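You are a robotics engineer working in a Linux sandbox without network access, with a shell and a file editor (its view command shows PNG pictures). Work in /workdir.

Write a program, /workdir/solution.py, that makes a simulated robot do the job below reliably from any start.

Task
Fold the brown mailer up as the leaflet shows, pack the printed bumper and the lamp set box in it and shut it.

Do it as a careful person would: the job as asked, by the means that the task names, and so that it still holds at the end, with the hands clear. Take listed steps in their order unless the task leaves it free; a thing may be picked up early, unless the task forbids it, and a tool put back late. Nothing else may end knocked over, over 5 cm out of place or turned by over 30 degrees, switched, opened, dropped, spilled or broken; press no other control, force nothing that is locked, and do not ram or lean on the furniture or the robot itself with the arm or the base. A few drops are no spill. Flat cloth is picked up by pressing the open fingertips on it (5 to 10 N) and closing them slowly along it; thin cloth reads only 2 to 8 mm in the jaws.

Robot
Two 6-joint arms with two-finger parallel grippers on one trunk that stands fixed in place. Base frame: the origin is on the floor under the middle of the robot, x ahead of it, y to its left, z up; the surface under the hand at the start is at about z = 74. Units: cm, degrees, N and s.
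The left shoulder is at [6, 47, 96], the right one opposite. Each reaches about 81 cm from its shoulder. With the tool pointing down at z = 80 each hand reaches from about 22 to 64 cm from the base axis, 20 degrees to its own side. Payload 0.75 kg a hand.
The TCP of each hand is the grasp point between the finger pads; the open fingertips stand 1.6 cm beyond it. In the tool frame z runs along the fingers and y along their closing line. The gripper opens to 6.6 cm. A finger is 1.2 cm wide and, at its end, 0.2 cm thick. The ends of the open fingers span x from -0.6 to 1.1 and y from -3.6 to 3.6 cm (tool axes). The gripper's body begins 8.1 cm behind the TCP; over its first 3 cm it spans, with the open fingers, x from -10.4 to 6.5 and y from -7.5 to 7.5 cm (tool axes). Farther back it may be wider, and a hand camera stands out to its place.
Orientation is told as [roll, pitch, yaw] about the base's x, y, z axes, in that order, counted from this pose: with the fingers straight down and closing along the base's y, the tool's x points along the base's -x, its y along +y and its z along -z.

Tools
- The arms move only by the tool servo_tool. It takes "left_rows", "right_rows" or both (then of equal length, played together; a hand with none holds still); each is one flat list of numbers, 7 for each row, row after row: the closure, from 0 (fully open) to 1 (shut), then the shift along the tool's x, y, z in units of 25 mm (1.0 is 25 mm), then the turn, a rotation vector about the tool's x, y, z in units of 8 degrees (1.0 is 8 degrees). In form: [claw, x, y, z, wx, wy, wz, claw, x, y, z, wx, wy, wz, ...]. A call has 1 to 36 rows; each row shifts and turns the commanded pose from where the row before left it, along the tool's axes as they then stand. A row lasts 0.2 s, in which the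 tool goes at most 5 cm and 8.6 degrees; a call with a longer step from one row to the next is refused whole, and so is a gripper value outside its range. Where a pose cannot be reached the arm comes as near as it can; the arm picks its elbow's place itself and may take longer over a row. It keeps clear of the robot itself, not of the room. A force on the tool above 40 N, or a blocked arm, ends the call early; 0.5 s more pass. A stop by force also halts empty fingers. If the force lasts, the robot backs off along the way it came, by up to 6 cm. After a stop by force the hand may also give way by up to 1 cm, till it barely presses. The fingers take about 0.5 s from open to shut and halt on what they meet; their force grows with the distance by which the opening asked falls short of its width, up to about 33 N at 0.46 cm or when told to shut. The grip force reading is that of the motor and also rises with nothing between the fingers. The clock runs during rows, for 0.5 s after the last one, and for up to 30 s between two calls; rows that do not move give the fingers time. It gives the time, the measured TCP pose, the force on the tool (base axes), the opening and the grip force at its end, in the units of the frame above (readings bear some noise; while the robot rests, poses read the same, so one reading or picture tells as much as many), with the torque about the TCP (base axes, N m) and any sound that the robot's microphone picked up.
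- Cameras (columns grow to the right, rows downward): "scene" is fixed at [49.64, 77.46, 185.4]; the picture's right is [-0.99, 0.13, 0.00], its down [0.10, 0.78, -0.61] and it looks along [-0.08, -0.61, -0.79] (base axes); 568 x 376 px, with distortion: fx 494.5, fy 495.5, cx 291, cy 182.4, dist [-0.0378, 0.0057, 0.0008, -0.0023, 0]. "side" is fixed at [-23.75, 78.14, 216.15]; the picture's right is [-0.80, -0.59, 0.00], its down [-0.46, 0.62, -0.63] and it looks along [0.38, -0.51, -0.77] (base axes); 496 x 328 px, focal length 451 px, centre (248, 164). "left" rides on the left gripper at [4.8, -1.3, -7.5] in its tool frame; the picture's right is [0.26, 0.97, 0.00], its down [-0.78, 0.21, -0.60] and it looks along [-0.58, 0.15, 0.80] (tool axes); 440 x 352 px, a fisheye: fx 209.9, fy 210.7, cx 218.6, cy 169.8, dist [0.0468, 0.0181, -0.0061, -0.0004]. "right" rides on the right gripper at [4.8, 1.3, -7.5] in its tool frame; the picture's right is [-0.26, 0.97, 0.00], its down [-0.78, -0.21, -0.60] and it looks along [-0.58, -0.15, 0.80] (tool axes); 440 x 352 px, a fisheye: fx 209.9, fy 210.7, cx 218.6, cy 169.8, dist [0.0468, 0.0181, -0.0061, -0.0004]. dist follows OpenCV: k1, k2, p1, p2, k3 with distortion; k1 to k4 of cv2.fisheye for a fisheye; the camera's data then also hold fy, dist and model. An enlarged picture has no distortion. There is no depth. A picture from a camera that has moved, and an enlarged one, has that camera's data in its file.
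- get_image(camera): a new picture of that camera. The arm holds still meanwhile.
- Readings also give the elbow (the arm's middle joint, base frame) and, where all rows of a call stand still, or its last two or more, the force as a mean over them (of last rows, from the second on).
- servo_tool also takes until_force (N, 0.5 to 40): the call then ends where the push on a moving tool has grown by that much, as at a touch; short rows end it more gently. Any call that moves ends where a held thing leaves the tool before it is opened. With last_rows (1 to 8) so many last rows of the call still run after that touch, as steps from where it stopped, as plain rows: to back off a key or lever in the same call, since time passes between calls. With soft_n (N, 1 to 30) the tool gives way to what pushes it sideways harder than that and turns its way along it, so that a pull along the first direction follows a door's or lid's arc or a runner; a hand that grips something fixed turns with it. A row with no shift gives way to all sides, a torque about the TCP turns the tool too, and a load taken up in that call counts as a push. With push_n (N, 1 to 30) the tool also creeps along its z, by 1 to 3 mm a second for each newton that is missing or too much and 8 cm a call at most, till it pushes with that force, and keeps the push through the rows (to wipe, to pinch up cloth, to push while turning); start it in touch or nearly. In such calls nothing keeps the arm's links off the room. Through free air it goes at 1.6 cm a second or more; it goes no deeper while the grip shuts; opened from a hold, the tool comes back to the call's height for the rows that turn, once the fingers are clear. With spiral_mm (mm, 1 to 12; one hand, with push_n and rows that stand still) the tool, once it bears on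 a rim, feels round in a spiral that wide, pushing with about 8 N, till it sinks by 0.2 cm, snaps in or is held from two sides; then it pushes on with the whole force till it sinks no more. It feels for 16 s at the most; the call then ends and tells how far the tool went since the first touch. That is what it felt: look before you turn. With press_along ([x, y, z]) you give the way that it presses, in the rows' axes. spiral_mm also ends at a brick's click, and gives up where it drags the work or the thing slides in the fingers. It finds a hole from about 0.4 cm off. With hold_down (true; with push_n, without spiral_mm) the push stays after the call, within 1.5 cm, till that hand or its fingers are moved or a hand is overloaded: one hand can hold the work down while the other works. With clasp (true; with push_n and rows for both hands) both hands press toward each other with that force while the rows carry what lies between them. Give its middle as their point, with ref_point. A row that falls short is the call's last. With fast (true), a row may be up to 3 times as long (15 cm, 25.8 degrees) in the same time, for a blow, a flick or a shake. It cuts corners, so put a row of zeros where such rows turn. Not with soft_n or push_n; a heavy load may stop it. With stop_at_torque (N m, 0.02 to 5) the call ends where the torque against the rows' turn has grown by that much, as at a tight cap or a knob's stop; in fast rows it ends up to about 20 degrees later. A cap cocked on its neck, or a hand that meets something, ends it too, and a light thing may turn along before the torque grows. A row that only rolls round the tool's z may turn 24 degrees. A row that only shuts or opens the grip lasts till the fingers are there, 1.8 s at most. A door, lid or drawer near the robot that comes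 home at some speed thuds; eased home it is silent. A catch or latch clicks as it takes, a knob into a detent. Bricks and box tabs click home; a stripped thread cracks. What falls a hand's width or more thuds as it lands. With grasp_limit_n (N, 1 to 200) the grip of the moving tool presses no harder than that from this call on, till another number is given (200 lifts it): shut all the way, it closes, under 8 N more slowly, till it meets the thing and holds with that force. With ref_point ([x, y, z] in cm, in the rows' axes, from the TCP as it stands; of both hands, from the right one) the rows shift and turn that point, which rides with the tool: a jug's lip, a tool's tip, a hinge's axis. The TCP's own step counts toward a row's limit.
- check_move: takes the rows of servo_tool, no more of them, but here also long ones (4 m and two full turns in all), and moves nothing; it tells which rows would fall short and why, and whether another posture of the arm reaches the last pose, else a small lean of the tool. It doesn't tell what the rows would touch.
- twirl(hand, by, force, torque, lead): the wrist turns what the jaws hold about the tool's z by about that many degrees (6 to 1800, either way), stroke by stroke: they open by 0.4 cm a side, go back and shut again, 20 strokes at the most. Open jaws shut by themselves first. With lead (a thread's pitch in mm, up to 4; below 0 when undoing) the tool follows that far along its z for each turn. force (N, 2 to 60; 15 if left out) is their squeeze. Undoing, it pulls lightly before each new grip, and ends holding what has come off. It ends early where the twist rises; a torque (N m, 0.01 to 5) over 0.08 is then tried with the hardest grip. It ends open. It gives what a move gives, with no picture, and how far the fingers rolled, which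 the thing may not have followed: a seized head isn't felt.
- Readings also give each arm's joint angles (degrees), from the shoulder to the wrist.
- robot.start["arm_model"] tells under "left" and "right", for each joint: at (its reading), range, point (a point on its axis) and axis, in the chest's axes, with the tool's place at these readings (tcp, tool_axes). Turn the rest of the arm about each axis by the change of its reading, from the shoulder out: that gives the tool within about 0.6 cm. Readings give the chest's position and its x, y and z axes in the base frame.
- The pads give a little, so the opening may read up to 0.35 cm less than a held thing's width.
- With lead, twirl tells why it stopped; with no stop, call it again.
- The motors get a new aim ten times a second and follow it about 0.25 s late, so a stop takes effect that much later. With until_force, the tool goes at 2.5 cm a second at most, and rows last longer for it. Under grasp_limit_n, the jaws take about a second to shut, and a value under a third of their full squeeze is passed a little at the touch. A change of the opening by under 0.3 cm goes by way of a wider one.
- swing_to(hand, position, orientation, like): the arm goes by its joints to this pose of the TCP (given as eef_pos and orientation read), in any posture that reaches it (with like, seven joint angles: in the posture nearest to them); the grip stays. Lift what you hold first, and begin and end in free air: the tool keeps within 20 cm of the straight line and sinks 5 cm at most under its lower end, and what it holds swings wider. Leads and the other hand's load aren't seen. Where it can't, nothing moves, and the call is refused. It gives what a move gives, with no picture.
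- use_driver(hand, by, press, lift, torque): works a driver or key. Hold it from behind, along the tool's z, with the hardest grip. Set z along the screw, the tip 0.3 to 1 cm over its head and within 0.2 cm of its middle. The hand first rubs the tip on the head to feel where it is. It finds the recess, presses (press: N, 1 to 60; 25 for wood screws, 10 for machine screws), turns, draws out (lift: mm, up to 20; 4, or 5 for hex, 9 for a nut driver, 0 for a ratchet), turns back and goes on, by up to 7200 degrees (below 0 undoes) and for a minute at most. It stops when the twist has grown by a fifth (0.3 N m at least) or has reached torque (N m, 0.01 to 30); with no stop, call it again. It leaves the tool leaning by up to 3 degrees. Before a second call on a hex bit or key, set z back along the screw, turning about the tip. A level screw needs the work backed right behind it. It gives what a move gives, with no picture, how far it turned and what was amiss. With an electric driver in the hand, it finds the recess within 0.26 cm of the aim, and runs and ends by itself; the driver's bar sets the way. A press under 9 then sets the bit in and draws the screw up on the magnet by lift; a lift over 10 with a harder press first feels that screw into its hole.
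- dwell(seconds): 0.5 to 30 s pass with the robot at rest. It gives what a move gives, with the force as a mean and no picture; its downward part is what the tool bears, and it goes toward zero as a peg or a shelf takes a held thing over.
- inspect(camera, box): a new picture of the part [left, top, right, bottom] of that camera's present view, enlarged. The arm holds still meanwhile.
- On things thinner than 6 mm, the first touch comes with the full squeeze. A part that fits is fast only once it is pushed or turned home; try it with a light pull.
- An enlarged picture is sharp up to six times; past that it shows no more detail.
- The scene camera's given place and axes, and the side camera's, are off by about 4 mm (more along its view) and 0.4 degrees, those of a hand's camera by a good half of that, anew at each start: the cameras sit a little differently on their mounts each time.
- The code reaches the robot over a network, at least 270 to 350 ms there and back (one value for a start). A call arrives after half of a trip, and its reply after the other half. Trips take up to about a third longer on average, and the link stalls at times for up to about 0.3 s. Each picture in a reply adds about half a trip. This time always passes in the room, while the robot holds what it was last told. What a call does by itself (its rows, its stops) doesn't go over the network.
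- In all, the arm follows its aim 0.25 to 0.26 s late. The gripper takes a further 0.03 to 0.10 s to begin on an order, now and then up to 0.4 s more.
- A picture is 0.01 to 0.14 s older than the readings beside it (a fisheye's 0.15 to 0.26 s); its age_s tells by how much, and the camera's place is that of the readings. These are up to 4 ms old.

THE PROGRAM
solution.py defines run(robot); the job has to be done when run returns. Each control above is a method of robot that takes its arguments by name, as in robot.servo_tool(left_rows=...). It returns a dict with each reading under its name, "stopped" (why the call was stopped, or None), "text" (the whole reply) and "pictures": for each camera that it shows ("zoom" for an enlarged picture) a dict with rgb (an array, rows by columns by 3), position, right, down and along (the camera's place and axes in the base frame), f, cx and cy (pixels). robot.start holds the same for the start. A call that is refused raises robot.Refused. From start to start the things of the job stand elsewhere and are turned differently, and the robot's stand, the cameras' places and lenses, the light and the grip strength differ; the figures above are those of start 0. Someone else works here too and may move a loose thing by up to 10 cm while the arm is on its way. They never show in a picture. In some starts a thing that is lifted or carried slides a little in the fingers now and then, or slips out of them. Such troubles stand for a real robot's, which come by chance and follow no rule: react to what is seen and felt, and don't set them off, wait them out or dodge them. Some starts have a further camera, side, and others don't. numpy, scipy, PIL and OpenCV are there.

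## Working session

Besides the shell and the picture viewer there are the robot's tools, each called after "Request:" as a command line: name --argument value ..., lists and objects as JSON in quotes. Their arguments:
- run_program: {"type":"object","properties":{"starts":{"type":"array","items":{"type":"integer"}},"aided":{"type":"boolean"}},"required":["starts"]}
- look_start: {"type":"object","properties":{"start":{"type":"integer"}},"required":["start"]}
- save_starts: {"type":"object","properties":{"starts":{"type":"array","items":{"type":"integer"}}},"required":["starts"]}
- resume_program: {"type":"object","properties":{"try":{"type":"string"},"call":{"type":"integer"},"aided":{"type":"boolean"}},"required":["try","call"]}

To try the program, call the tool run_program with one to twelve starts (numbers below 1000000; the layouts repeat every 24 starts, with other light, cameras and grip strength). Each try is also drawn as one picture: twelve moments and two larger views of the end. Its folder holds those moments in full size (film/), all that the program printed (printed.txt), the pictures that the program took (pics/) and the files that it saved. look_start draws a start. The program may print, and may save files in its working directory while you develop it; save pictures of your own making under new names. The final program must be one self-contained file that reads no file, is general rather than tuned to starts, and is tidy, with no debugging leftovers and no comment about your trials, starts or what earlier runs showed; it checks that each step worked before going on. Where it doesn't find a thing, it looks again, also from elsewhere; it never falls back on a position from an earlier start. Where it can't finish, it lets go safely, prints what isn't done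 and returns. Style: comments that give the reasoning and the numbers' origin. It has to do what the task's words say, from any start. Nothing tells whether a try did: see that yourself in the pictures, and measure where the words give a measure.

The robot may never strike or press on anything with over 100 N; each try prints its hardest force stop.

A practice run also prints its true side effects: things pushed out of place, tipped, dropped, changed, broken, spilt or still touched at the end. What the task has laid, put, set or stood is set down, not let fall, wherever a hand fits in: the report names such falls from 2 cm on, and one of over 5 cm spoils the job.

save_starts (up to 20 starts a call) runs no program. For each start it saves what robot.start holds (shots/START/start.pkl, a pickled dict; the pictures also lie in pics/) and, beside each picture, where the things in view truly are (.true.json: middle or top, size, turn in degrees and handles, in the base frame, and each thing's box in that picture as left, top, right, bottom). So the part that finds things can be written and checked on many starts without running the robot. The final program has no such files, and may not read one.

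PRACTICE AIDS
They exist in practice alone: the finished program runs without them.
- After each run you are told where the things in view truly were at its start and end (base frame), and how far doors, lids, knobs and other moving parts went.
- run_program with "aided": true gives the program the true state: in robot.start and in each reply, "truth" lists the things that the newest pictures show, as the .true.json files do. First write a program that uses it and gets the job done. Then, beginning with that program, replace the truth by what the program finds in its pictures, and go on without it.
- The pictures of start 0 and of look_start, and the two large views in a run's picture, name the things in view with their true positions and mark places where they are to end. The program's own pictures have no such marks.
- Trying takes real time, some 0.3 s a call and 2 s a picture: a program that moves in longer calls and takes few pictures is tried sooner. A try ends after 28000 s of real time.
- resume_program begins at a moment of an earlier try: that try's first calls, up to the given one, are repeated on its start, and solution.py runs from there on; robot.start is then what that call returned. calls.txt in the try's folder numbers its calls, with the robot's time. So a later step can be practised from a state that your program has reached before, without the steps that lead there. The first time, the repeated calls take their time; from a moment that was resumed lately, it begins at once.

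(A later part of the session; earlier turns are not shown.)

Request:
run_program --starts '[78,3,9,5,15,19,1,20]' --aided true

```text
start 78: the program ran to its end; ended at 861 s after 434 calls; force stops 1, the hardest at 41 N; side effects: none; picture: runs/066_start78/film.png
truly, at the start (base frame, cm): brown mailer middle [37.9, 1.3, 74.1], turned -96.0 degrees; printed bumper middle [34.1, 37.5, 74.8], turned 142.0 degrees; brown mailer inside top [38.3, 1.3, 74.3], turned -96.0 degrees; lamp set box middle [33.5, -26.6, 74.9], turned -78.0 degrees; brown mailer left front ear middle [31.1, 12.8, 74.1], turned to -0.0 degrees (shut 90.0, open 0.0); brown mailer left outer wall middle [39.1, 13.0, 74.1], turned to -0.0 degrees (shut 90.0, open 0.0); brown mailer left wall top middle [39.4, 16.2, 74.1], turned to -0.0 degrees (shut 90.0, open 0.0); brown mailer left inner wall middle [39.7, 19.3, 74.1], turned to -0.0 degrees (shut 90.0, open 0.0); brown mailer front wall middle [29.9, 2.1, 74.1], turned to 0.0 degrees (shut 90.0, open 0.0); brown mailer left back ear middle [46.8, 11.2, 74.1], turned to 0.0 degrees (shut 90.0, open 0.0); brown mailer back wall middle [45.9, 0.5, 74.1], turned to -0.0 degrees (shut 90.0, open 0.0); brown mailer right front ear middle [28.9, -8.6, 74.1], turned to -0.0 degrees (shut 90.0, open 0.0); brown mailer left lid wing middle [54.8, 9.4, 74.1], turned to 0.0 degrees (shut 90.0, open 0.0); brown mailer right outer wall middle [36.7, -10.4, 74.1], turned to -0.0 degrees (shut 90.0, open 0.0); brown mailer right wall top middle [36.3, -13.6, 74.1], turned to -0.0 degrees (shut 90.0, open 0.0); brown mailer right inner wall middle [36.0, -16.7, 74.1], turned to -0.0 degrees (shut 90.0, open 0.0)
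truly, at the end (base frame, cm): brown mailer middle [37.9, -0.6, 74.1], turned -90.0 degrees; printed bumper middle [36.4, -0.5, 75.1], turned 91.0 degrees; brown mailer inside top [38.3, -0.6, 74.3], turned -90.0 degrees; lamp set box middle [40.1, -2.5, 75.2], turned -84.0 degrees; brown mailer right wall top middle [38.0, -9.1, 80.0], turned to 82.9 degrees (shut 90.0, open 0.0); brown mailer right lid wing middle [38.6, -7.9, 81.5], turned to 100.0 degrees (shut 90.0, open 0.0); brown mailer right outer wall middle [38.0, -9.5, 77.1], turned to 89.6 degrees (shut 90.0, open 0.0); brown mailer right inner wall middle [38.0, -8.8, 77.2], turned to 96.3 degrees (shut 90.0, open 0.0); brown mailer right back ear middle [41.2, -9.1, 77.2], turned to 89.9 degrees (shut 90.0, open 0.0); brown mailer left wall top middle [37.9, 7.9, 80.0], turned to 84.4 degrees (shut 90.0, open 0.0); brown mailer left lid wing middle [38.5, 7.0, 81.4], turned to 91.5 degrees (shut 90.0, open 0.0); brown mailer tuck flap middle [33.6, -0.6, 86.9], turned to 22.4 degrees (shut 90.0, open 0.0); brown mailer lid middle [39.9, -0.6, 83.0], turned to 58.0 degrees (shut 90.0, open 0.0); brown mailer left outer wall middle [37.9, 8.2, 77.1], turned to 89.5 degrees (shut 90.0, open 0.0); brown mailer left inner wall middle [37.9, 7.5, 77.2], turned to 94.8 degrees (shut 90.0, open 0.0); brown mailer left back ear middle [41.1, 7.9, 77.2], turned to 89.6 degrees (shut 90.0, open 0.0)
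truly, parts that move: brown mailer left front ear turns from 90 (shut) to 0 (open) degrees: -0 at the start, -38.5 to 172 on the way, 89.5 at the end; brown mailer left outer wall turns from 90 (shut) to 0 (open) degrees: -0 at the start, -0 to 90.5 on the way, 89.5 at the end; brown mailer left wall top turns from 90 (shut) to 0 (open) degrees: -0 at the start, -1.1 to 94.5 on the way, 84.4 at the end; brown mailer left inner wall turns from 90 (shut) to 0 (open) degrees: -0 at the start, -0 to 101.3 on the way, 94.8 at the end; brown mailer front wall turns from 90 (shut) to 0 (open) degrees: 0 at the start, -0.1 to 139.5 on the way, 90.6 at the end; brown mailer left back ear turns from 90 (shut) to 0 (open) degrees: 0 at the start, -73.6 to 172 on the way, 89.6 at the end; brown mailer back wall turns from 90 (shut) to 0 (open) degrees: -0 at the start, -0 to 146.4 on the way, 83.1 at the end; brown mailer right front ear turns from 90 (shut) to 0 (open) degrees: -0 at the start, -6.7 to 172 on the way, 89.5 at the end

start 3: the program ran to its end; ended at 898 s after 434 calls; force stops 0; side effects: none; picture: runs/066_start3/film.png
truly, at the start (base frame, cm): brown mailer middle [38.5, 1.7, 74.1], turned -55.0 degrees; printed bumper middle [32.6, 30.7, 74.8], turned 170.0 degrees; brown mailer inside top [38.8, 1.9, 74.3], turned -55.0 degrees; lamp set box middle [45.3, -28.2, 74.9], turned 13.0 degrees; brown mailer left outer wall middle [31.8, 11.3, 74.1], turned to -0.0 degrees (shut 90.0, open 0.0); brown mailer right front ear middle [38.1, -11.7, 74.1], turned to -0.0 degrees (shut 90.0, open 0.0); brown mailer left wall top middle [30.0, 14.0, 74.1], turned to -0.0 degrees (shut 90.0, open 0.0); brown mailer left inner wall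 middle [28.2, 16.6, 74.1], turned to -0.0 degrees (shut 90.0, open 0.0); brown mailer left back ear middle [38.9, 15.0, 74.1], turned to 0.0 degrees (shut 90.0, open 0.0); brown mailer front wall middle [31.9, -2.9, 74.1], turned to 0.0 degrees (shut 90.0, open 0.0); brown mailer left front ear middle [25.9, 6.0, 74.1], turned to -0.0 degrees (shut 90.0, open 0.0); brown mailer right outer wall middle [45.2, -8.0, 74.1], turned to -0.0 degrees (shut 90.0, open 0.0); brown mailer right wall top middle [47.0, -10.7, 74.1], turned to -0.0 degrees (shut 90.0, open 0.0); brown mailer back wall middle [45.1, 6.2, 74.1], turned to -0.0 degrees (shut 90.0, open 0.0); brown mailer left lid wing middle [46.1, 18.8, 74.1], turned to 0.0 degrees (shut 90.0, open 0.0); brown mailer right inner wall middle [48.8, -13.3, 74.1], turned to -0.0 degrees (shut 90.0, open 0.0)
truly, at the end (base frame, cm): brown mailer middle [37.5, -1.2, 74.1], turned -90.0 degrees; printed bumper middle [35.8, -0.9, 75.1], turned 89.0 degrees; brown mailer inside top [37.9, -1.2, 74.3], turned -90.0 degrees; lamp set box middle [40.0, -3.7, 75.2], turned 86.0 degrees; brown mailer right wall top middle [37.5, -9.7, 80.0], turned to 83.1 degrees (shut 90.0, open 0.0); brown mailer right lid wing middle [38.1, -8.5, 81.5], turned to 100.0 degrees (shut 90.0, open 0.0); brown mailer right outer wall middle [37.5, -10.0, 77.1], turned to 89.6 degrees (shut 90.0, open 0.0); brown mailer right inner wall middle [37.5, -9.3, 77.2], turned to 96.2 degrees (shut 90.0, open 0.0); brown mailer left wall top middle [37.4, 7.3, 80.0], turned to 83.1 degrees (shut 90.0, open 0.0); brown mailer left lid wing middle [37.9, 6.5, 81.5], turned to 89.6 degrees (shut 90.0, open 0.0); brown mailer tuck flap middle [33.0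, -1.2, 86.7], turned to 28.4 degrees (shut 90.0, open 0.0); brown mailer lid middle [39.3, -1.2, 83.1], turned to 56.8 degrees (shut 90.0, open 0.0); brown mailer left outer wall middle [37.4, 7.7, 77.1], turned to 89.5 degrees (shut 90.0, open 0.0); brown mailer left inner wall middle [37.4, 7.0, 77.2], turned to 96.1 degrees (shut 90.0, open 0.0); brown mailer left back ear middle [40.6, 7.4, 77.1], turned to 89.5 degrees (shut 90.0, open 0.0); brown mailer front wall middle [32.4, -1.2, 77.0], turned to 90.9 degrees (shut 90.0, open 0.0)
truly, parts that move: brown mailer left outer wall turns from 90 (shut) to 0 (open) degrees: -0 at the start, -0 to 90.6 on the way, 89.5 at the end; brown mailer right front ear turns from 90 (shut) to 0 (open) degrees: -0 at the start, -6.3 to 172 on the way, 89.6 at the end; brown mailer left wall top turns from 90 (shut) to 0 (open) degrees: -0 at the start, -0 to 98 on the way, 83.1 at the end; brown mailer left inner wall turns from 90 (shut) to 0 (open) degrees: -0 at the start, -0 to 105.2 on the way, 96.1 at the end; brown mailer left back ear turns from 90 (shut) to 0 (open) degrees: 0 at the start, -72.6 to 172 on the way, 89.5 at the end; brown mailer front wall turns from 90 (shut) to 0 (open) degrees: 0 at the start, 0 to 139.2 on the way, 90.9 at the end; brown mailer left front ear turns from 90 (shut) to 0 (open) degrees: -0 at the start, -40.1 to 172 on the way, 89.5 at the end; brown mailer right outer wall turns from 90 (shut) to 0 (open) degrees: -0 at the start, -8.3 to 90.8 on the way, 89.6 at the end

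start 9: the program ran to its end; ended at 858 s after 425 calls; force stops 0; side effects: none; picture: runs/066_start9/film.png
truly, at the start (base frame, cm): brown mailer middle [37.9, -11.2, 74.1], turned -86.0 degrees; printed bumper middle [49.3, 27.1, 74.8], turned 28.0 degrees; brown mailer inside top [38.3, -11.2, 74.3], turned -86.0 degrees; lamp set box middle [38.9, -43.6, 74.9], turned 179.0 degrees; brown mailer right inner wall middle [39.1, -29.3, 74.1], turned to -0.0 degrees (shut 90.0, open 0.0); brown mailer right wall top middle [38.9, -26.1, 74.1], turned to -0.0 degrees (shut 90.0, open 0.0); brown mailer right outer wall middle [38.7, -22.9, 74.1], turned to -0.0 degrees (shut 90.0, open 0.0); brown mailer right back ear middle [46.5, -21.4, 74.1], turned to 0.0 degrees (shut 90.0, open 0.0); brown mailer left front ear middle [29.3, -1.0, 74.1], turned to -0.0 degrees (shut 90.0, open 0.0); brown mailer right lid wing middle [54.5, -19.9, 74.1], turned to 0.0 degrees (shut 90.0, open 0.0); brown mailer right front ear middle [30.7, -22.4, 74.1], turned to -0.0 degrees (shut 90.0, open 0.0); brown mailer left wall top middle [36.9, 3.8, 74.1], turned to -0.0 degrees (shut 90.0, open 0.0); brown mailer left outer wall middle [37.1, 0.5, 74.1], turned to -0.0 degrees (shut 90.0, open 0.0); brown mailer left inner wall middle [36.7, 6.9, 74.1], turned to -0.0 degrees (shut 90.0, open 0.0); brown mailer front wall middle [29.9, -11.7, 74.1], turned to 0.0 degrees (shut 90.0, open 0.0); brown mailer back wall middle [46.0, -10.6, 74.1], turned to -0.0 degrees (shut 90.0, open 0.0)
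truly, at the end (base frame, cm): brown mailer middle [38.6, -0.8, 74.1], turned -90.0 degrees; printed bumper middle [36.9, -0.7, 75.1], turned -90.0 degrees; brown mailer inside top [39.0, -0.8, 74.3], turned -90.0 degrees; lamp set box middle [40.7, -3.2, 75.2], turned -90.0 degrees; brown mailer right wall top middle [38.6, -9.3, 80.0], turned to 84.8 degrees (shut 90.0, open 0.0); brown mailer right lid wing middle [39.2, -8.1, 81.5], turned to 100.0 degrees (shut 90.0, open 0.0); brown mailer right outer wall middle [38.6, -9.6, 77.1], turned to 89.6 degrees (shut 90.0, open 0.0); brown mailer right inner wall middle [38.6, -8.9, 77.2], turned to 94.5 degrees (shut 90.0, open 0.0); beadlock ring middle [35.5, 37.5, 74.3], turned -90.0 degrees; brown mailer left wall top middle [38.6, 7.8, 80.0], turned to 84.9 degrees (shut 90.0, open 0.0); brown mailer tuck flap middle [34.2, -0.8, 86.9], turned to 22.5 degrees (shut 90.0, open 0.0); brown mailer left lid wing middle [39.2, 6.8, 81.4], turned to 93.0 degrees (shut 90.0, open 0.0); brown mailer lid middle [40.5, -0.8, 83.0], turned to 57.8 degrees (shut 90.0, open 0.0); centre cap middle [27.5, 39.5, 74.5], turned -90.0 degrees; brown mailer left outer wall middle [38.6, 8.1, 77.1], turned to 89.5 degrees (shut 90.0, open 0.0); brown mailer left inner wall middle [38.6, 7.4, 77.2], turned to 94.3 degrees (shut 90.0, open 0.0)
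truly, parts that move: brown mailer right inner wall turns from 90 (shut) to 0 (open) degrees: -0 at the start, -0 to 109.9 on the way, 94.5 at the end; brown mailer right wall top turns from 90 (shut) to 0 (open) degrees: -0 at the start, -3.4 to 97.8 on the way, 84.8 at the end; brown mailer right outer wall turns from 90 (shut) to 0 (open) degrees: -0 at the start, -17.3 to 90.5 on the way, 89.6 at the end; brown mailer right back ear turns from 90 (shut) to 0 (open) degrees: 0 at the start, -26.9 to 172 on the way, 89.9 at the end; brown mailer left front ear turns from 90 (shut) to 0 (open) degrees: -0 at the start, -40 to 172 on the way, 89.5 at the end; brown mailer right lid wing turns from 90 (shut) to 0 (open) degrees: 0 at the start, 0 to 172 on the way, 100 at the end; brown mailer right front ear turns from 90 (shut) to 0 (open) degrees: -0 at the start, -6.9 to 172 on the way, 89.5 at the end; brown mailer left wall top turns from 90 (shut) to 0 (open) degrees: -0 at the start, -0.3 to 98.7 on the way, 84.9 at the end

start 5: the program ran to its end; ended at 567 s after 271 calls; force stops 0; side effects: mailer front is still touched; picture: runs/066_start5/film.png
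truly, at the start (base frame, cm): brown mailer middle [37.4, -5.8, 74.1], turned -104.0 degrees; printed bumper middle [51.5, 25.8, 74.8], turned -1.0 degrees; brown mailer inside top [37.8, -5.9, 74.3], turned -104.0 degrees; lamp set box middle [46.0, -27.3, 74.9], turned -160.0 degrees; brown mailer right outer wall middle [34.5, -17.2, 74.1], turned to -0.0 degrees (shut 90.0, open 0.0); brown mailer right wall top middle [33.7, -20.3, 74.1], turned to -0.0 degrees (shut 90.0, open 0.0); brown mailer right back ear middle [42.4, -18.2, 74.1], turned to 0.0 degrees (shut 90.0, open 0.0); brown mailer right inner wall middle [32.9, -23.4, 74.1], turned to -0.0 degrees (shut 90.0, open 0.0); brown mailer left front ear middle [32.4, 6.6, 74.1], turned to -0.0 degrees (shut 90.0, open 0.0); brown mailer left outer wall middle [40.3, 5.6, 74.1], turned to -0.0 degrees (shut 90.0, open 0.0); brown mailer left wall top middle [41.1, 8.7, 74.1], turned to -0.0 degrees (shut 90.0, open 0.0); brown mailer right front ear middle [27.1, -14.2, 74.1], turned to -0.0 degrees (shut 90.0, open 0.0); brown mailer left inner wall middle [41.9, 11.8, 74.1], turned to -0.0 degrees (shut 90.0, open 0.0); brown mailer right lid wing middle [50.4, -19.3, 74.1], turned to 0.0 degrees (shut 90.0, open 0.0); brown mailer back wall middle [45.2, -7.8, 74.1], turned to -0.0 degrees (shut 90.0, open 0.0); brown mailer front wall middle [29.6, -3.8, 74.1], turned to 0.0 degrees (shut 90.0, open 0.0)
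truly, at the end (base frame, cm): brown mailer middle [41.6, 1.1, 74.2], turned -91.0 degrees; printed bumper middle [51.5, 25.8, 74.8], turned -1.0 degrees; brown mailer inside top [42.0, 1.1, 74.3], turned -91.0 degrees; lamp set box middle [46.0, -27.3, 74.9], turned -160.0 degrees; brown mailer front wall middle [36.4, 1.2, 77.0], turned to 89.1 degrees (shut 90.0, open 0.0); brown mailer right front ear middle [38.5, -7.4, 76.9], turned to 89.4 degrees (shut 90.0, open 0.0); brown mailer right inner wall middle [41.4, -7.1, 77.3], turned to 98.3 degrees (shut 90.0, open 0.0); brown mailer right wall top middle [41.4, -7.4, 80.0], turned to 80.9 degrees (shut 90.0, open 0.0); brown mailer right outer wall middle [41.4, -7.8, 77.1], turned to 89.6 degrees (shut 90.0, open 0.0); brown mailer right back ear middle [44.6, -7.5, 77.1], turned to 89.4 degrees (shut 90.0, open 0.0); brown mailer left front ear middle [38.5, 10.8, 76.9], turned to 59.3 degrees (shut 90.0, open 0.0); brown mailer back wall middle [47.0, 1.0, 77.1], turned to 85.5 degrees (shut 90.0, open 0.0); brown mailer left lid wing middle [47.6, 10.8, 85.0], turned to 0.1 degrees (shut 90.0, open 0.0); brown mailer left wall top middle [41.8, 16.1, 74.2], turned to -1.4 degrees (shut 90.0, open 0.0); brown mailer left inner wall middle [41.9, 19.2, 74.3], turned to 3.0 degrees (shut 90.0, open 0.0); brown mailer left outer wall middle [41.8, 12.8, 74.2], turned to 0.2 degrees (shut 90.0, open 0.0)
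truly, parts that move: brown mailer right outer wall turns from 90 (shut) to 0 (open) degrees: -0 at the start, -8.9 to 90.7 on the way, 89.6 at the end; brown mailer right wall top turns from 90 (shut) to 0 (open) degrees: -0 at the start, -0.6 to 97 on the way, 80.9 at the end; brown mailer right back ear turns from 90 (shut) to 0 (open) degrees: 0 at the start, -21.9 to 172 on the way, 89.4 at the end; brown mailer right inner wall turns from 90 (shut) to 0 (open) degrees: -0 at the start, -0 to 110.9 on the way, 98.3 at the end; brown mailer left front ear turns from 90 (shut) to 0 (open) degrees: -0 at the start, -39.8 to 172 on the way, 59.3 at the end; brown mailer left outer wall turns from 90 (shut) to 0 (open) degrees: -0 at the start, -0 to 2.7 on the way, 0.2 at the end; brown mailer left wall top turns from 90 (shut) to 0 (open) degrees: -0 at the start, -1.5 to 0.4 on the way, -1.4 at the end; brown mailer right front ear turns from 90 (shut) to 0 (open) degrees: -0 at the start, -6.8 to 172 on the way, 89.4 at the end

start 15: the program ran to its end; ended at 954 s after 478 calls; force stops 0; side effects: none; picture: runs/066_start15/film.png
truly, at the start (base frame, cm): brown mailer middle [43.9, 8.3, 74.1], turned 124.0 degrees; printed bumper middle [50.9, 31.4, 74.8], turned 151.0 degrees; brown mailer inside top [43.6, 8.0, 74.3], turned 124.0 degrees; lamp set box middle [43.5, -33.7, 74.9], turned 157.0 degrees; brown mailer left lid wing middle [36.2, -8.8, 74.1], turned to 0.0 degrees (shut 90.0, open 0.0); brown mailer right front ear middle [44.5, 21.6, 74.1], turned to -0.0 degrees (shut 90.0, open 0.0); brown mailer right inner wall middle [33.8, 23.3, 74.1], turned to -0.0 degrees (shut 90.0, open 0.0); brown mailer right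 wall top middle [35.6, 20.7, 74.1], turned to -0.0 degrees (shut 90.0, open 0.0); brown mailer lid middle [30.7, -0.6, 74.1], turned to -0.0 degrees (shut 90.0, open 0.0); brown mailer right outer wall middle [37.4, 18.0, 74.1], turned to -0.0 degrees (shut 90.0, open 0.0); brown mailer left back ear middle [43.4, -5.1, 74.1], turned to 0.0 degrees (shut 90.0, open 0.0); brown mailer tuck flap middle [24.5, -4.8, 74.1], turned to -0.0 degrees (shut 90.0, open 0.0); beadlock ring middle [40.5, 42.5, 74.3], turned -90.0 degrees; front rim half middle [50.0, 42.5, 75.3], turned -75.0 degrees; brown mailer back wall middle [37.3, 3.8, 74.1], turned to -0.0 degrees (shut 90.0, open 0.0); centre cap middle [32.5, 44.5, 74.5], turned -90.0 degrees
truly, at the end (base frame, cm): brown mailer middle [37.9, -0.5, 74.1], turned -89.0 degrees; printed bumper middle [36.4, -0.6, 75.1], turned 91.0 degrees; brown mailer inside top [38.3, -0.5, 74.3], turned -89.0 degrees; lamp set box middle [40.0, -3.0, 75.2], turned -89.0 degrees; brown mailer right wall top middle [38.0, -9.1, 80.0], turned to 83.2 degrees (shut 90.0, open 0.0); brown mailer right lid wing middle [38.7, -7.9, 81.5], turned to 100.1 degrees (shut 90.0, open 0.0); brown mailer right outer wall middle [38.0, -9.4, 77.1], turned to 89.6 degrees (shut 90.0, open 0.0); brown mailer right inner wall middle [38.0, -8.7, 77.2], turned to 96.1 degrees (shut 90.0, open 0.0); brown mailer left wall top middle [37.7, 8.0, 80.0], turned to 81.6 degrees (shut 90.0, open 0.0); brown mailer left lid wing middle [38.4, 7.1, 81.5], turned to 91.6 degrees (shut 90.0, open 0.0); brown mailer tuck flap middle [33.5, -0.6, 86.9], turned to 24.0 degrees (shut 90.0, open 0.0); brown mailer lid middle [39.9, -0.5, 83.1], turned to 57.7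 degrees (shut 90.0, open 0.0); brown mailer left outer wall middle [37.7, 8.3, 77.1], turned to 89.6 degrees (shut 90.0, open 0.0); brown mailer left inner wall middle [37.7, 7.6, 77.2], turned to 97.6 degrees (shut 90.0, open 0.0); brown mailer front wall middle [32.7, -0.6, 77.0], turned to 89.9 degrees (shut 90.0, open 0.0); brown mailer back wall middle [43.4, -0.4, 77.0], turned to 83.1 degrees (shut 90.0, open 0.0)
truly, parts that move: brown mailer left lid wing turns from 90 (shut) to 0 (open) degrees: 0 at the start, 0 to 172 on the way, 91.6 at the end; brown mailer right front ear turns from 90 (shut) to 0 (open) degrees: -0 at the start, -6.7 to 172 on the way, 90 at the end; brown mailer right inner wall turns from 90 (shut) to 0 (open) degrees: -0 at the start, -0 to 110.1 on the way, 96.1 at the end; brown mailer right wall top turns from 90 (shut) to 0 (open) degrees: -0 at the start, -0.8 to 97.6 on the way, 83.2 at the end; brown mailer lid turns from 90 (shut) to 0 (open) degrees: -0 at the start, -54.6 to 96 on the way, 57.7 at the end; brown mailer right outer wall turns from 90 (shut) to 0 (open) degrees: -0 at the start, -14.6 to 90.7 on the way, 89.6 at the end; brown mailer left back ear turns from 90 (shut) to 0 (open) degrees: 0 at the start, -74.2 to 172 on the way, 89.5 at the end; brown mailer tuck flap turns from 90 (shut) to 0 (open) degrees: -0 at the start, -0.5 to 91 on the way, 24 at the end

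start 19: the program ran to its end; ended at 32 s after 27 calls; force stops 0; side effects: none; picture: runs/066_start19/film.png
truly, at the start (base frame, cm): brown mailer middle [46.2, 12.6, 74.1], turned -176.0 degrees; printed bumper middle [43.4, 37.0, 74.8], turned 115.0 degrees; brown mailer inside top [46.2, 12.2, 74.3], turned -176.0 degrees; lamp set box middle [57.8, -23.7, 74.9], turned -38.0 degrees; brown mailer right lid wing middle [37.5, -4.1, 74.1], turned to 0.0 degrees (shut 90.0, open 0.0); brown mailer right back ear middle [36.0, 3.9, 74.1], turned to 0.0 degrees (shut 90.0, open 0.0); brown mailer tuck flap middle [47.8, -10.8, 74.1], turned to -0.0 degrees (shut 90.0, open 0.0); brown mailer lid middle [47.3, -3.3, 74.1], turned to -0.0 degrees (shut 90.0, open 0.0); brown mailer back wall middle [46.7, 4.5, 74.1], turned to -0.0 degrees (shut 90.0, open 0.0); brown mailer right outer wall middle [34.4, 11.7, 74.1], turned to -0.0 degrees (shut 90.0, open 0.0); brown mailer right wall top middle [31.2, 11.5, 74.1], turned to -0.0 degrees (shut 90.0, open 0.0); brown mailer right inner wall middle [28.1, 11.3, 74.1], turned to -0.0 degrees (shut 90.0, open 0.0); brown mailer left lid wing middle [57.1, -2.7, 74.1], turned to 0.0 degrees (shut 90.0, open 0.0); brown mailer right front ear middle [34.9, 19.7, 74.1], turned to -0.0 degrees (shut 90.0, open 0.0); brown mailer left back ear middle [57.4, 5.4, 74.1], turned to 0.0 degrees (shut 90.0, open 0.0); brown mailer front wall middle [45.6, 20.6, 74.1], turned to 0.0 degrees (shut 90.0, open 0.0)
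truly, at the end (base frame, cm): brown mailer middle [46.2, 12.6, 74.1], turned -176.0 degrees; printed bumper middle [43.4, 37.0, 74.8], turned 115.0 degrees; brown mailer inside top [46.2, 12.2, 74.3], turned -176.0 degrees; lamp set box middle [57.8, -23.7, 74.9], turned -38.0 degrees; brown mailer front wall middle [45.6, 20.6, 74.1], turned to 0.0 degrees (shut 90.0, open 0.0); brown mailer tuck flap middle [47.8, -10.8, 74.1], turned to -0.0 degrees (shut 90.0, open 0.0); brown mailer lid middle [47.3, -3.3, 74.1], turned to -0.0 degrees (shut 90.0, open 0.0); brown mailer right front ear middle [34.9, 19.7, 74.1], turned to -0.0 degrees (shut 90.0, open 0.0); brown mailer right lid wing middle [37.5, -4.1, 74.1], turned to 0.0 degrees (shut 90.0, open 0.0); brown mailer right outer wall middle [34.4, 11.7, 74.1], turned to -0.0 degrees (shut 90.0, open 0.0); brown mailer left front ear middle [56.3, 21.2, 74.1], turned to -0.0 degrees (shut 90.0, open 0.0); brown mailer right wall top middle [31.2, 11.5, 74.1], turned to -0.0 degrees (shut 90.0, open 0.0); brown mailer back wall middle [46.7, 4.5, 74.1], turned to -0.0 degrees (shut 90.0, open 0.0); brown mailer left outer wall middle [57.9, 13.4, 74.1], turned to -0.0 degrees (shut 90.0, open 0.0); brown mailer right back ear middle [36.0, 3.9, 74.1], turned to 0.0 degrees (shut 90.0, open 0.0); brown mailer left lid wing middle [57.1, -2.7, 74.1], turned to 0.0 degrees (shut 90.0, open 0.0)
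truly, parts that move: brown mailer right lid wing turns from 90 (shut) to 0 (open) degrees: 0 at the start, 0 to 0 on the way, 0 at the end; brown mailer right back ear turns from 90 (shut) to 0 (open) degrees: 0 at the start, 0 to 0 on the way, 0 at the end; brown mailer tuck flap turns from 90 (shut) to 0 (open) degrees: -0 at the start, -0 to -0 on the way, -0 at the end; brown mailer lid turns from 90 (shut) to 0 (open) degrees: -0 at the start, -0 to -0 on the way, -0 at the end; brown mailer back wall turns from 90 (shut) to 0 (open) degrees: -0 at the start, -0 to -0 on the way, -0 at the end; brown mailer right outer wall turns from 90 (shut) to 0 (open) degrees: -0 at the start, -0 to -0 on the way, -0 at the end; brown mailer right wall top turns from 90 (shut) to 0 (open) degrees: -0 at the start, -0 to -0 on the way, -0 at the end; brown mailer right inner wall turns from 90 (shut) to 0 (open) degrees: -0 at the start, -0 to -0 on the way, -0 at the end

start 1: the program ran to its end; ended at 412 s after 209 calls; force stops 0; side effects: mailer is still touched; picture: runs/066_start1/film.png
truly, at the start (base frame, cm): brown mailer middle [35.4, -9.5, 74.1], turned -71.0 degrees; printed bumper middle [38.8, 18.7, 74.8], turned -49.0 degrees; brown mailer inside top [35.8, -9.4, 74.3], turned -71.0 degrees; lamp set box middle [40.6, -42.3, 74.9], turned -35.0 degrees; brown mailer left wall top middle [30.4, 4.6, 74.1], turned to -0.0 degrees (shut 90.0, open 0.0); brown mailer left back ear middle [39.3, 3.2, 74.1], turned to 0.0 degrees (shut 90.0, open 0.0); brown mailer left inner wall middle [29.4, 7.6, 74.1], turned to -0.0 degrees (shut 90.0, open 0.0); brown mailer left outer wall middle [31.5, 1.6, 74.1], turned to -0.0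 degrees (shut 90.0, open 0.0); brown mailer left lid wing middle [47.2, 5.0, 74.1], turned to 0.0 degrees (shut 90.0, open 0.0); brown mailer left front ear middle [24.4, -2.0, 74.1], turned to -0.0 degrees (shut 90.0, open 0.0); brown mailer back wall middle [43.0, -6.8, 74.1], turned to -0.0 degrees (shut 90.0, open 0.0); brown mailer right inner wall middle [41.4, -26.6, 74.1], turned to -0.0 degrees (shut 90.0, open 0.0); brown mailer right wall top middle [40.3, -23.7, 74.1], turned to -0.0 degrees (shut 90.0, open 0.0); brown mailer lid middle [50.4, -4.2, 74.1], turned to -0.0 degrees (shut 90.0, open 0.0); brown mailer right outer wall middle [39.3, -20.6, 74.1], turned to -0.0 degrees (shut 90.0, open 0.0); brown mailer front wall middle [27.8, -12.2, 74.1], turned to 0.0 degrees (shut 90.0, open 0.0)
truly, at the end (base frame, cm): brown mailer middle [37.7, -2.8, 74.1], turned -98.0 degrees; printed bumper middle [50.9, 23.0, 74.9], turned -88.0 degrees; brown mailer inside top [38.1, -2.8, 74.3], turned -98.0 degrees; lamp set box middle [40.6, -42.3, 74.9], turned -35.0 degrees; brown mailer left front ear middle [33.8, 8.4, 77.0], turned to 24.4 degrees (shut 90.0, open 0.0); brown mailer left outer wall middle [39.3, 8.9, 74.2], turned to 0.6 degrees (shut 90.0, open 0.0); brown mailer left back ear middle [42.0, 4.8, 77.1], turned to 100.0 degrees (shut 90.0, open 0.0); brown mailer right inner wall middle [35.3, -20.7, 74.2], turned to 0.2 degrees (shut 90.0, open 0.0); brown mailer right wall top middle [35.7, -17.6, 74.2], turned to -0.3 degrees (shut 90.0, open 0.0); brown mailer left wall top middle [39.7, 12.1, 74.2], turned to 0.2 degrees (shut 90.0, open 0.0); brown mailer front wall middle [31.5, -1.9, 76.8], turned to 66.5 degrees (shut 90.0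, open 0.0); brown mailer right front ear middle [32.3, -11.3, 77.5], turned to 73.3 degrees (shut 90.0, open 0.0); brown mailer right outer wall middle [36.2, -14.4, 74.2], turned to 0.1 degrees (shut 90.0, open 0.0); brown mailer back wall middle [43.2, -3.5, 77.0], turned to 83.7 degrees (shut 90.0, open 0.0); brown mailer left inner wall middle [40.2, 15.2, 74.3], turned to 0.0 degrees (shut 90.0, open 0.0); brown mailer right back ear middle [42.0, -14.2, 76.9], turned to -6.8 degrees (shut 90.0, open 0.0)
truly, parts that move: brown mailer left wall top turns from 90 (shut) to 0 (open) degrees: -0 at the start, -0.2 to 0.4 on the way, 0.2 at the end; brown mailer left back ear turns from 90 (shut) to 0 (open) degrees: 0 at the start, -74.9 to 172 on the way, 100 at the end; brown mailer left inner wall turns from 90 (shut) to 0 (open) degrees: -0 at the start, -0 to 0.2 on the way, 0 at the end; brown mailer left outer wall turns from 90 (shut) to 0 (open) degrees: -0 at the start, -0.1 to 1.7 on the way, 0.6 at the end; brown mailer left lid wing turns from 90 (shut) to 0 (open) degrees: 0 at the start, 0 to 0.1 on the way, 0 at the end; brown mailer left front ear turns from 90 (shut) to 0 (open) degrees: -0 at the start, -38.4 to 172 on the way, 24.4 at the end; brown mailer back wall turns from 90 (shut) to 0 (open) degrees: -0 at the start, -0 to 144.5 on the way, 83.7 at the end; brown mailer right inner wall turns from 90 (shut) to 0 (open) degrees: -0 at the start, -0 to 3.3 on the way, 0.2 at the end

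start 20: the program ran to its end; ended at 44 s after 37 calls; force stops 0; side effects: none; picture: runs/066_start20/film.png
truly, at the start (base frame, cm): brown mailer middle [31.3, -2.0, 74.1], turned -71.0 degrees; printed bumper middle [24.5, 24.6, 74.8], turned -27.0 degrees; brown mailer inside top [31.7, -1.9, 74.3], turned -71.0 degrees; lamp set box middle [27.0, -28.6, 74.9], turned 114.0 degrees; brown mailer right inner wall middle [37.1, -19.2, 74.1], turned to -0.0 degrees (shut 90.0, open 0.0); brown mailer right wall top middle [36.1, -16.2, 74.1], turned to -0.0 degrees (shut 90.0, open 0.0); brown mailer right outer wall middle [35.1, -13.2, 74.1], turned to -0.0 degrees (shut 90.0, open 0.0); brown mailer left back ear middle [35.4, 10.7, 74.1], turned to 0.0 degrees (shut 90.0, open 0.0); brown mailer right back ear middle [42.3, -9.7, 74.1], turned to 0.0 degrees (shut 90.0, open 0.0); brown mailer left wall top middle [26.6, 12.2, 74.1], turned to -0.0 degrees (shut 90.0, open 0.0); brown mailer left inner wall middle [25.6, 15.2, 74.1], turned to -0.0 degrees (shut 90.0, open 0.0); brown mailer left outer wall middle [27.6, 9.1, 74.1], turned to -0.0 degrees (shut 90.0, open 0.0); brown mailer right front ear middle [27.3, -14.7, 74.1], turned to -0.0 degrees (shut 90.0, open 0.0); brown mailer left lid wing middle [43.4, 12.4, 74.1], turned to 0.0 degrees (shut 90.0, open 0.0); brown mailer right lid wing middle [49.6, -6.2, 74.1], turned to 0.0 degrees (shut 90.0, open 0.0); brown mailer left front ear middle [20.4, 5.6, 74.1], turned to -0.0 degrees (shut 90.0, open 0.0)
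truly, at the end (base frame, cm): brown mailer middle [31.3, -2.0, 74.1], turned -71.0 degrees; printed bumper middle [24.5, 24.6, 74.8], turned -27.0 degrees; brown mailer inside top [31.7, -1.9, 74.3], turned -71.0 degrees; lamp set box middle [27.0, -28.6, 74.9], turned 114.0 degrees; brown mailer left inner wall middle [25.6, 15.2, 74.1], turned to -0.0 degrees (shut 90.0, open 0.0); brown mailer right wall top middle [36.1, -16.2, 74.1], turned to -0.0 degrees (shut 90.0, open 0.0); brown mailer right outer wall middle [35.1, -13.2, 74.1], turned to -0.0 degrees (shut 90.0, open 0.0); brown mailer right inner wall middle [37.1, -19.2, 74.1], turned to -0.0 degrees (shut 90.0, open 0.0); brown mailer left wall top middle [26.6, 12.2, 74.1], turned to -0.0 degrees (shut 90.0, open 0.0); brown mailer right front ear middle [27.3, -14.7, 74.1], turned to -0.0 degrees (shut 90.0, open 0.0); brown mailer right back ear middle [42.3, -9.7, 74.1], turned to 0.0 degrees (shut 90.0, open 0.0); brown mailer left outer wall middle [27.6, 9.1, 74.1], turned to -0.0 degrees (shut 90.0, open 0.0); brown mailer left back ear middle [35.4, 10.7, 74.1], turned to 0.0 degrees (shut 90.0, open 0.0); brown mailer front wall middle [23.7, -4.6, 74.1], turned to 0.0 degrees (shut 90.0, open 0.0); brown mailer back wall middle [39.0, 0.5, 74.1], turned to -0.0 degrees (shut 90.0, open 0.0); brown mailer left front ear middle [20.4, 5.6, 74.1], turned to -0.0 degrees (shut 90.0, open 0.0)
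truly, parts that move: brown mailer right inner wall turns from 90 (shut) to 0 (open) degrees: -0 at the start, -0 to -0 on the way, -0 at the end; brown mailer right wall top turns from 90 (shut) to 0 (open) degrees: -0 at the start, -0 to -0 on the way, -0 at the end; brown mailer right outer wall turns from 90 (shut) to 0 (open) degrees: -0 at the start, -0 to -0 on the way, -0 at the end; brown mailer left back ear turns from 90 (shut) to 0 (open) degrees: 0 at the start, 0 to 0 on the way, 0 at the end; brown mailer right back ear turns from 90 (shut) to 0 (open) degrees: 0 at the start, 0 to 0 on the way, 0 at the end; brown mailer left wall top turns from 90 (shut) to 0 (open) degrees: -0 at the start, -0 to -0 on the way, -0 at the end; brown mailer left inner wall turns from 90 (shut) to 0 (open) degrees: -0 at the start, -0 to -0 on the way, -0 at the end; brown mailer left outer wall turns from 90 (shut) to 0 (open) degrees: -0 at the start, -0 to -0 on the way, -0 at the end
```

```bash
cd /workdir; for d in runs/066_*; do echo == $d; grep -E "UNFIN|DONE|MARK|FAILED|lifted|packed|Error" $d/log.txt | cut -c1-60 | tr '\n' ';'; echo; grep STATE $d/log.txt | tail -1; done
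```

```text
== runs/066_start1
18 lifted printed bumper ((0, 0), np.float64(0.1172441561534;MARK prepare 66;MARK raise_walls 127;184 REFRESH FAILED;193 REFRESH FAILED;UNFINISHED the right front ear is not folded in;
   STATE B84 F66 Lbe100 Lfe24 Rbe-7 Rfe73 Rw1 (array([37.7, -2.8, 74.1]), -8.0, 0)
== runs/066_start15
9 REFRESH FAILED;59 REFRESH FAILED;MARK prepare 108;MARK raise_walls 177;MARK fold_ears 234;MARK roll_sides 334;MARK fold_lid 386;405 lifted lamp set box ((0, 0), np.float64(-0.2265102511152;413 packed lamp set box True;428 lifted printed bumper ((0, 0), np.float64(-0.08052589802;435 packed printed bumper True;MARK pack_both 435;MARK close 469;DONE;
   STATE B83 F90 Lbe90 Lfe90 Li98 Lo90 Lt82 Lw92 Rbe90 Rfe90 Ri96 Ro90 Rt83 Rw100 lid58 tuck24 (array([37.9, -0.5, 74.1]), 1.0, 0)
== runs/066_start19
9 REFRESH FAILED;18 REFRESH FAILED;27 REFRESH FAILED;UNFINISHED the mailer was not found;
   STATE  (array([46.2, 12.6, 74.1]), -86.0, 0)
== runs/066_start20
18 lifted printed bumper None 5.43;24 lifted printed bumper None 5.39;30 lifted printed bumper None 5.38;36 lifted printed bumper None 5.4;UNFINISHED the printed bumper lies in the way;
   STATE  (array([31.3, -2. , 74.1]), 19.0, 0)
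== runs/066_start3
9 REFRESH FAILED;MARK prepare 80;MARK raise_walls 148;MARK fold_ears 205;MARK roll_sides 301;MARK fold_lid 353;363 lifted lamp set box ((0, 0), np.float64(0.01802123880736;371 packed lamp set box True;384 lifted printed bumper ((0, 0), np.float64(-0.09227111434;391 packed printed bumper True;MARK pack_both 391;MARK close 425;DONE;
   STATE B84 F91 Lbe90 Lfe90 Li96 Lo90 Lt83 Lw90 Rbe90 Rfe90 Ri96 Ro90 Rt83 Rw100 lid57 tuck28 (array([37.5, -1.2, 74.1]), 0.0, 0)
== runs/066_start5
MARK prepare 55;MARK raise_walls 118;135 REFRESH FAILED;144 REFRESH FAILED;MARK fold_ears 193;UNFINISHED the left side wall is not up;
   STATE B86 F89 Lbe100 Lfe59 Li3 Lt-1 Rbe89 Rfe89 Ri98 Ro90 Rt81 Rw1 (array([41.6,  1.1, 74.2]), -1.0, 0)
== runs/066_start78
9 REFRESH FAILED;27 lifted lamp set box ((0, 0), np.float64(-0.32184238308136;MARK prepare 69;MARK raise_walls 137;MARK fold_ears 194;MARK roll_sides 296;MARK fold_lid 348;361 lifted lamp set box ((0, 0), np.float64(-0.0844238213970;369 packed lamp set box True;384 lifted printed bumper ((0, 0), np.float64(-0.14003140060;391 packed printed bumper True;MARK pack_both 391;MARK close 425;DONE;
   STATE B83 F91 Lbe90 Lfe90 Li95 Lo90 Lt84 Lw92 Rbe90 Rfe90 Ri96 Ro90 Rt83 Rw100 lid58 tuck22 (array([37.9, -0.6, 74.1]), 0.0, 0)
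== runs/066_start9
20 lifted printed bumper ((0, 0), np.float64(0.0640552908489;MARK prepare 68;MARK raise_walls 136;144 REFRESH FAILED;MARK fold_ears 193;MARK roll_sides 290;MARK fold_lid 342;357 lifted lamp set box ((0, 0), np.float64(-0.0792006752988;365 packed lamp set box True;375 lifted printed bumper ((0, 0), np.float64(0.032222067274;382 packed printed bumper True;MARK pack_both 382;MARK close 416;DONE;
   STATE B83 F91 Lbe90 Lfe90 Li94 Lo90 Lt85 Lw93 Rbe90 Rfe90 Ri94 Ro90 Rt85 Rw100 lid58 tuck22 (array([38.6, -0.8, 74.1]), 0.0, 0)
```

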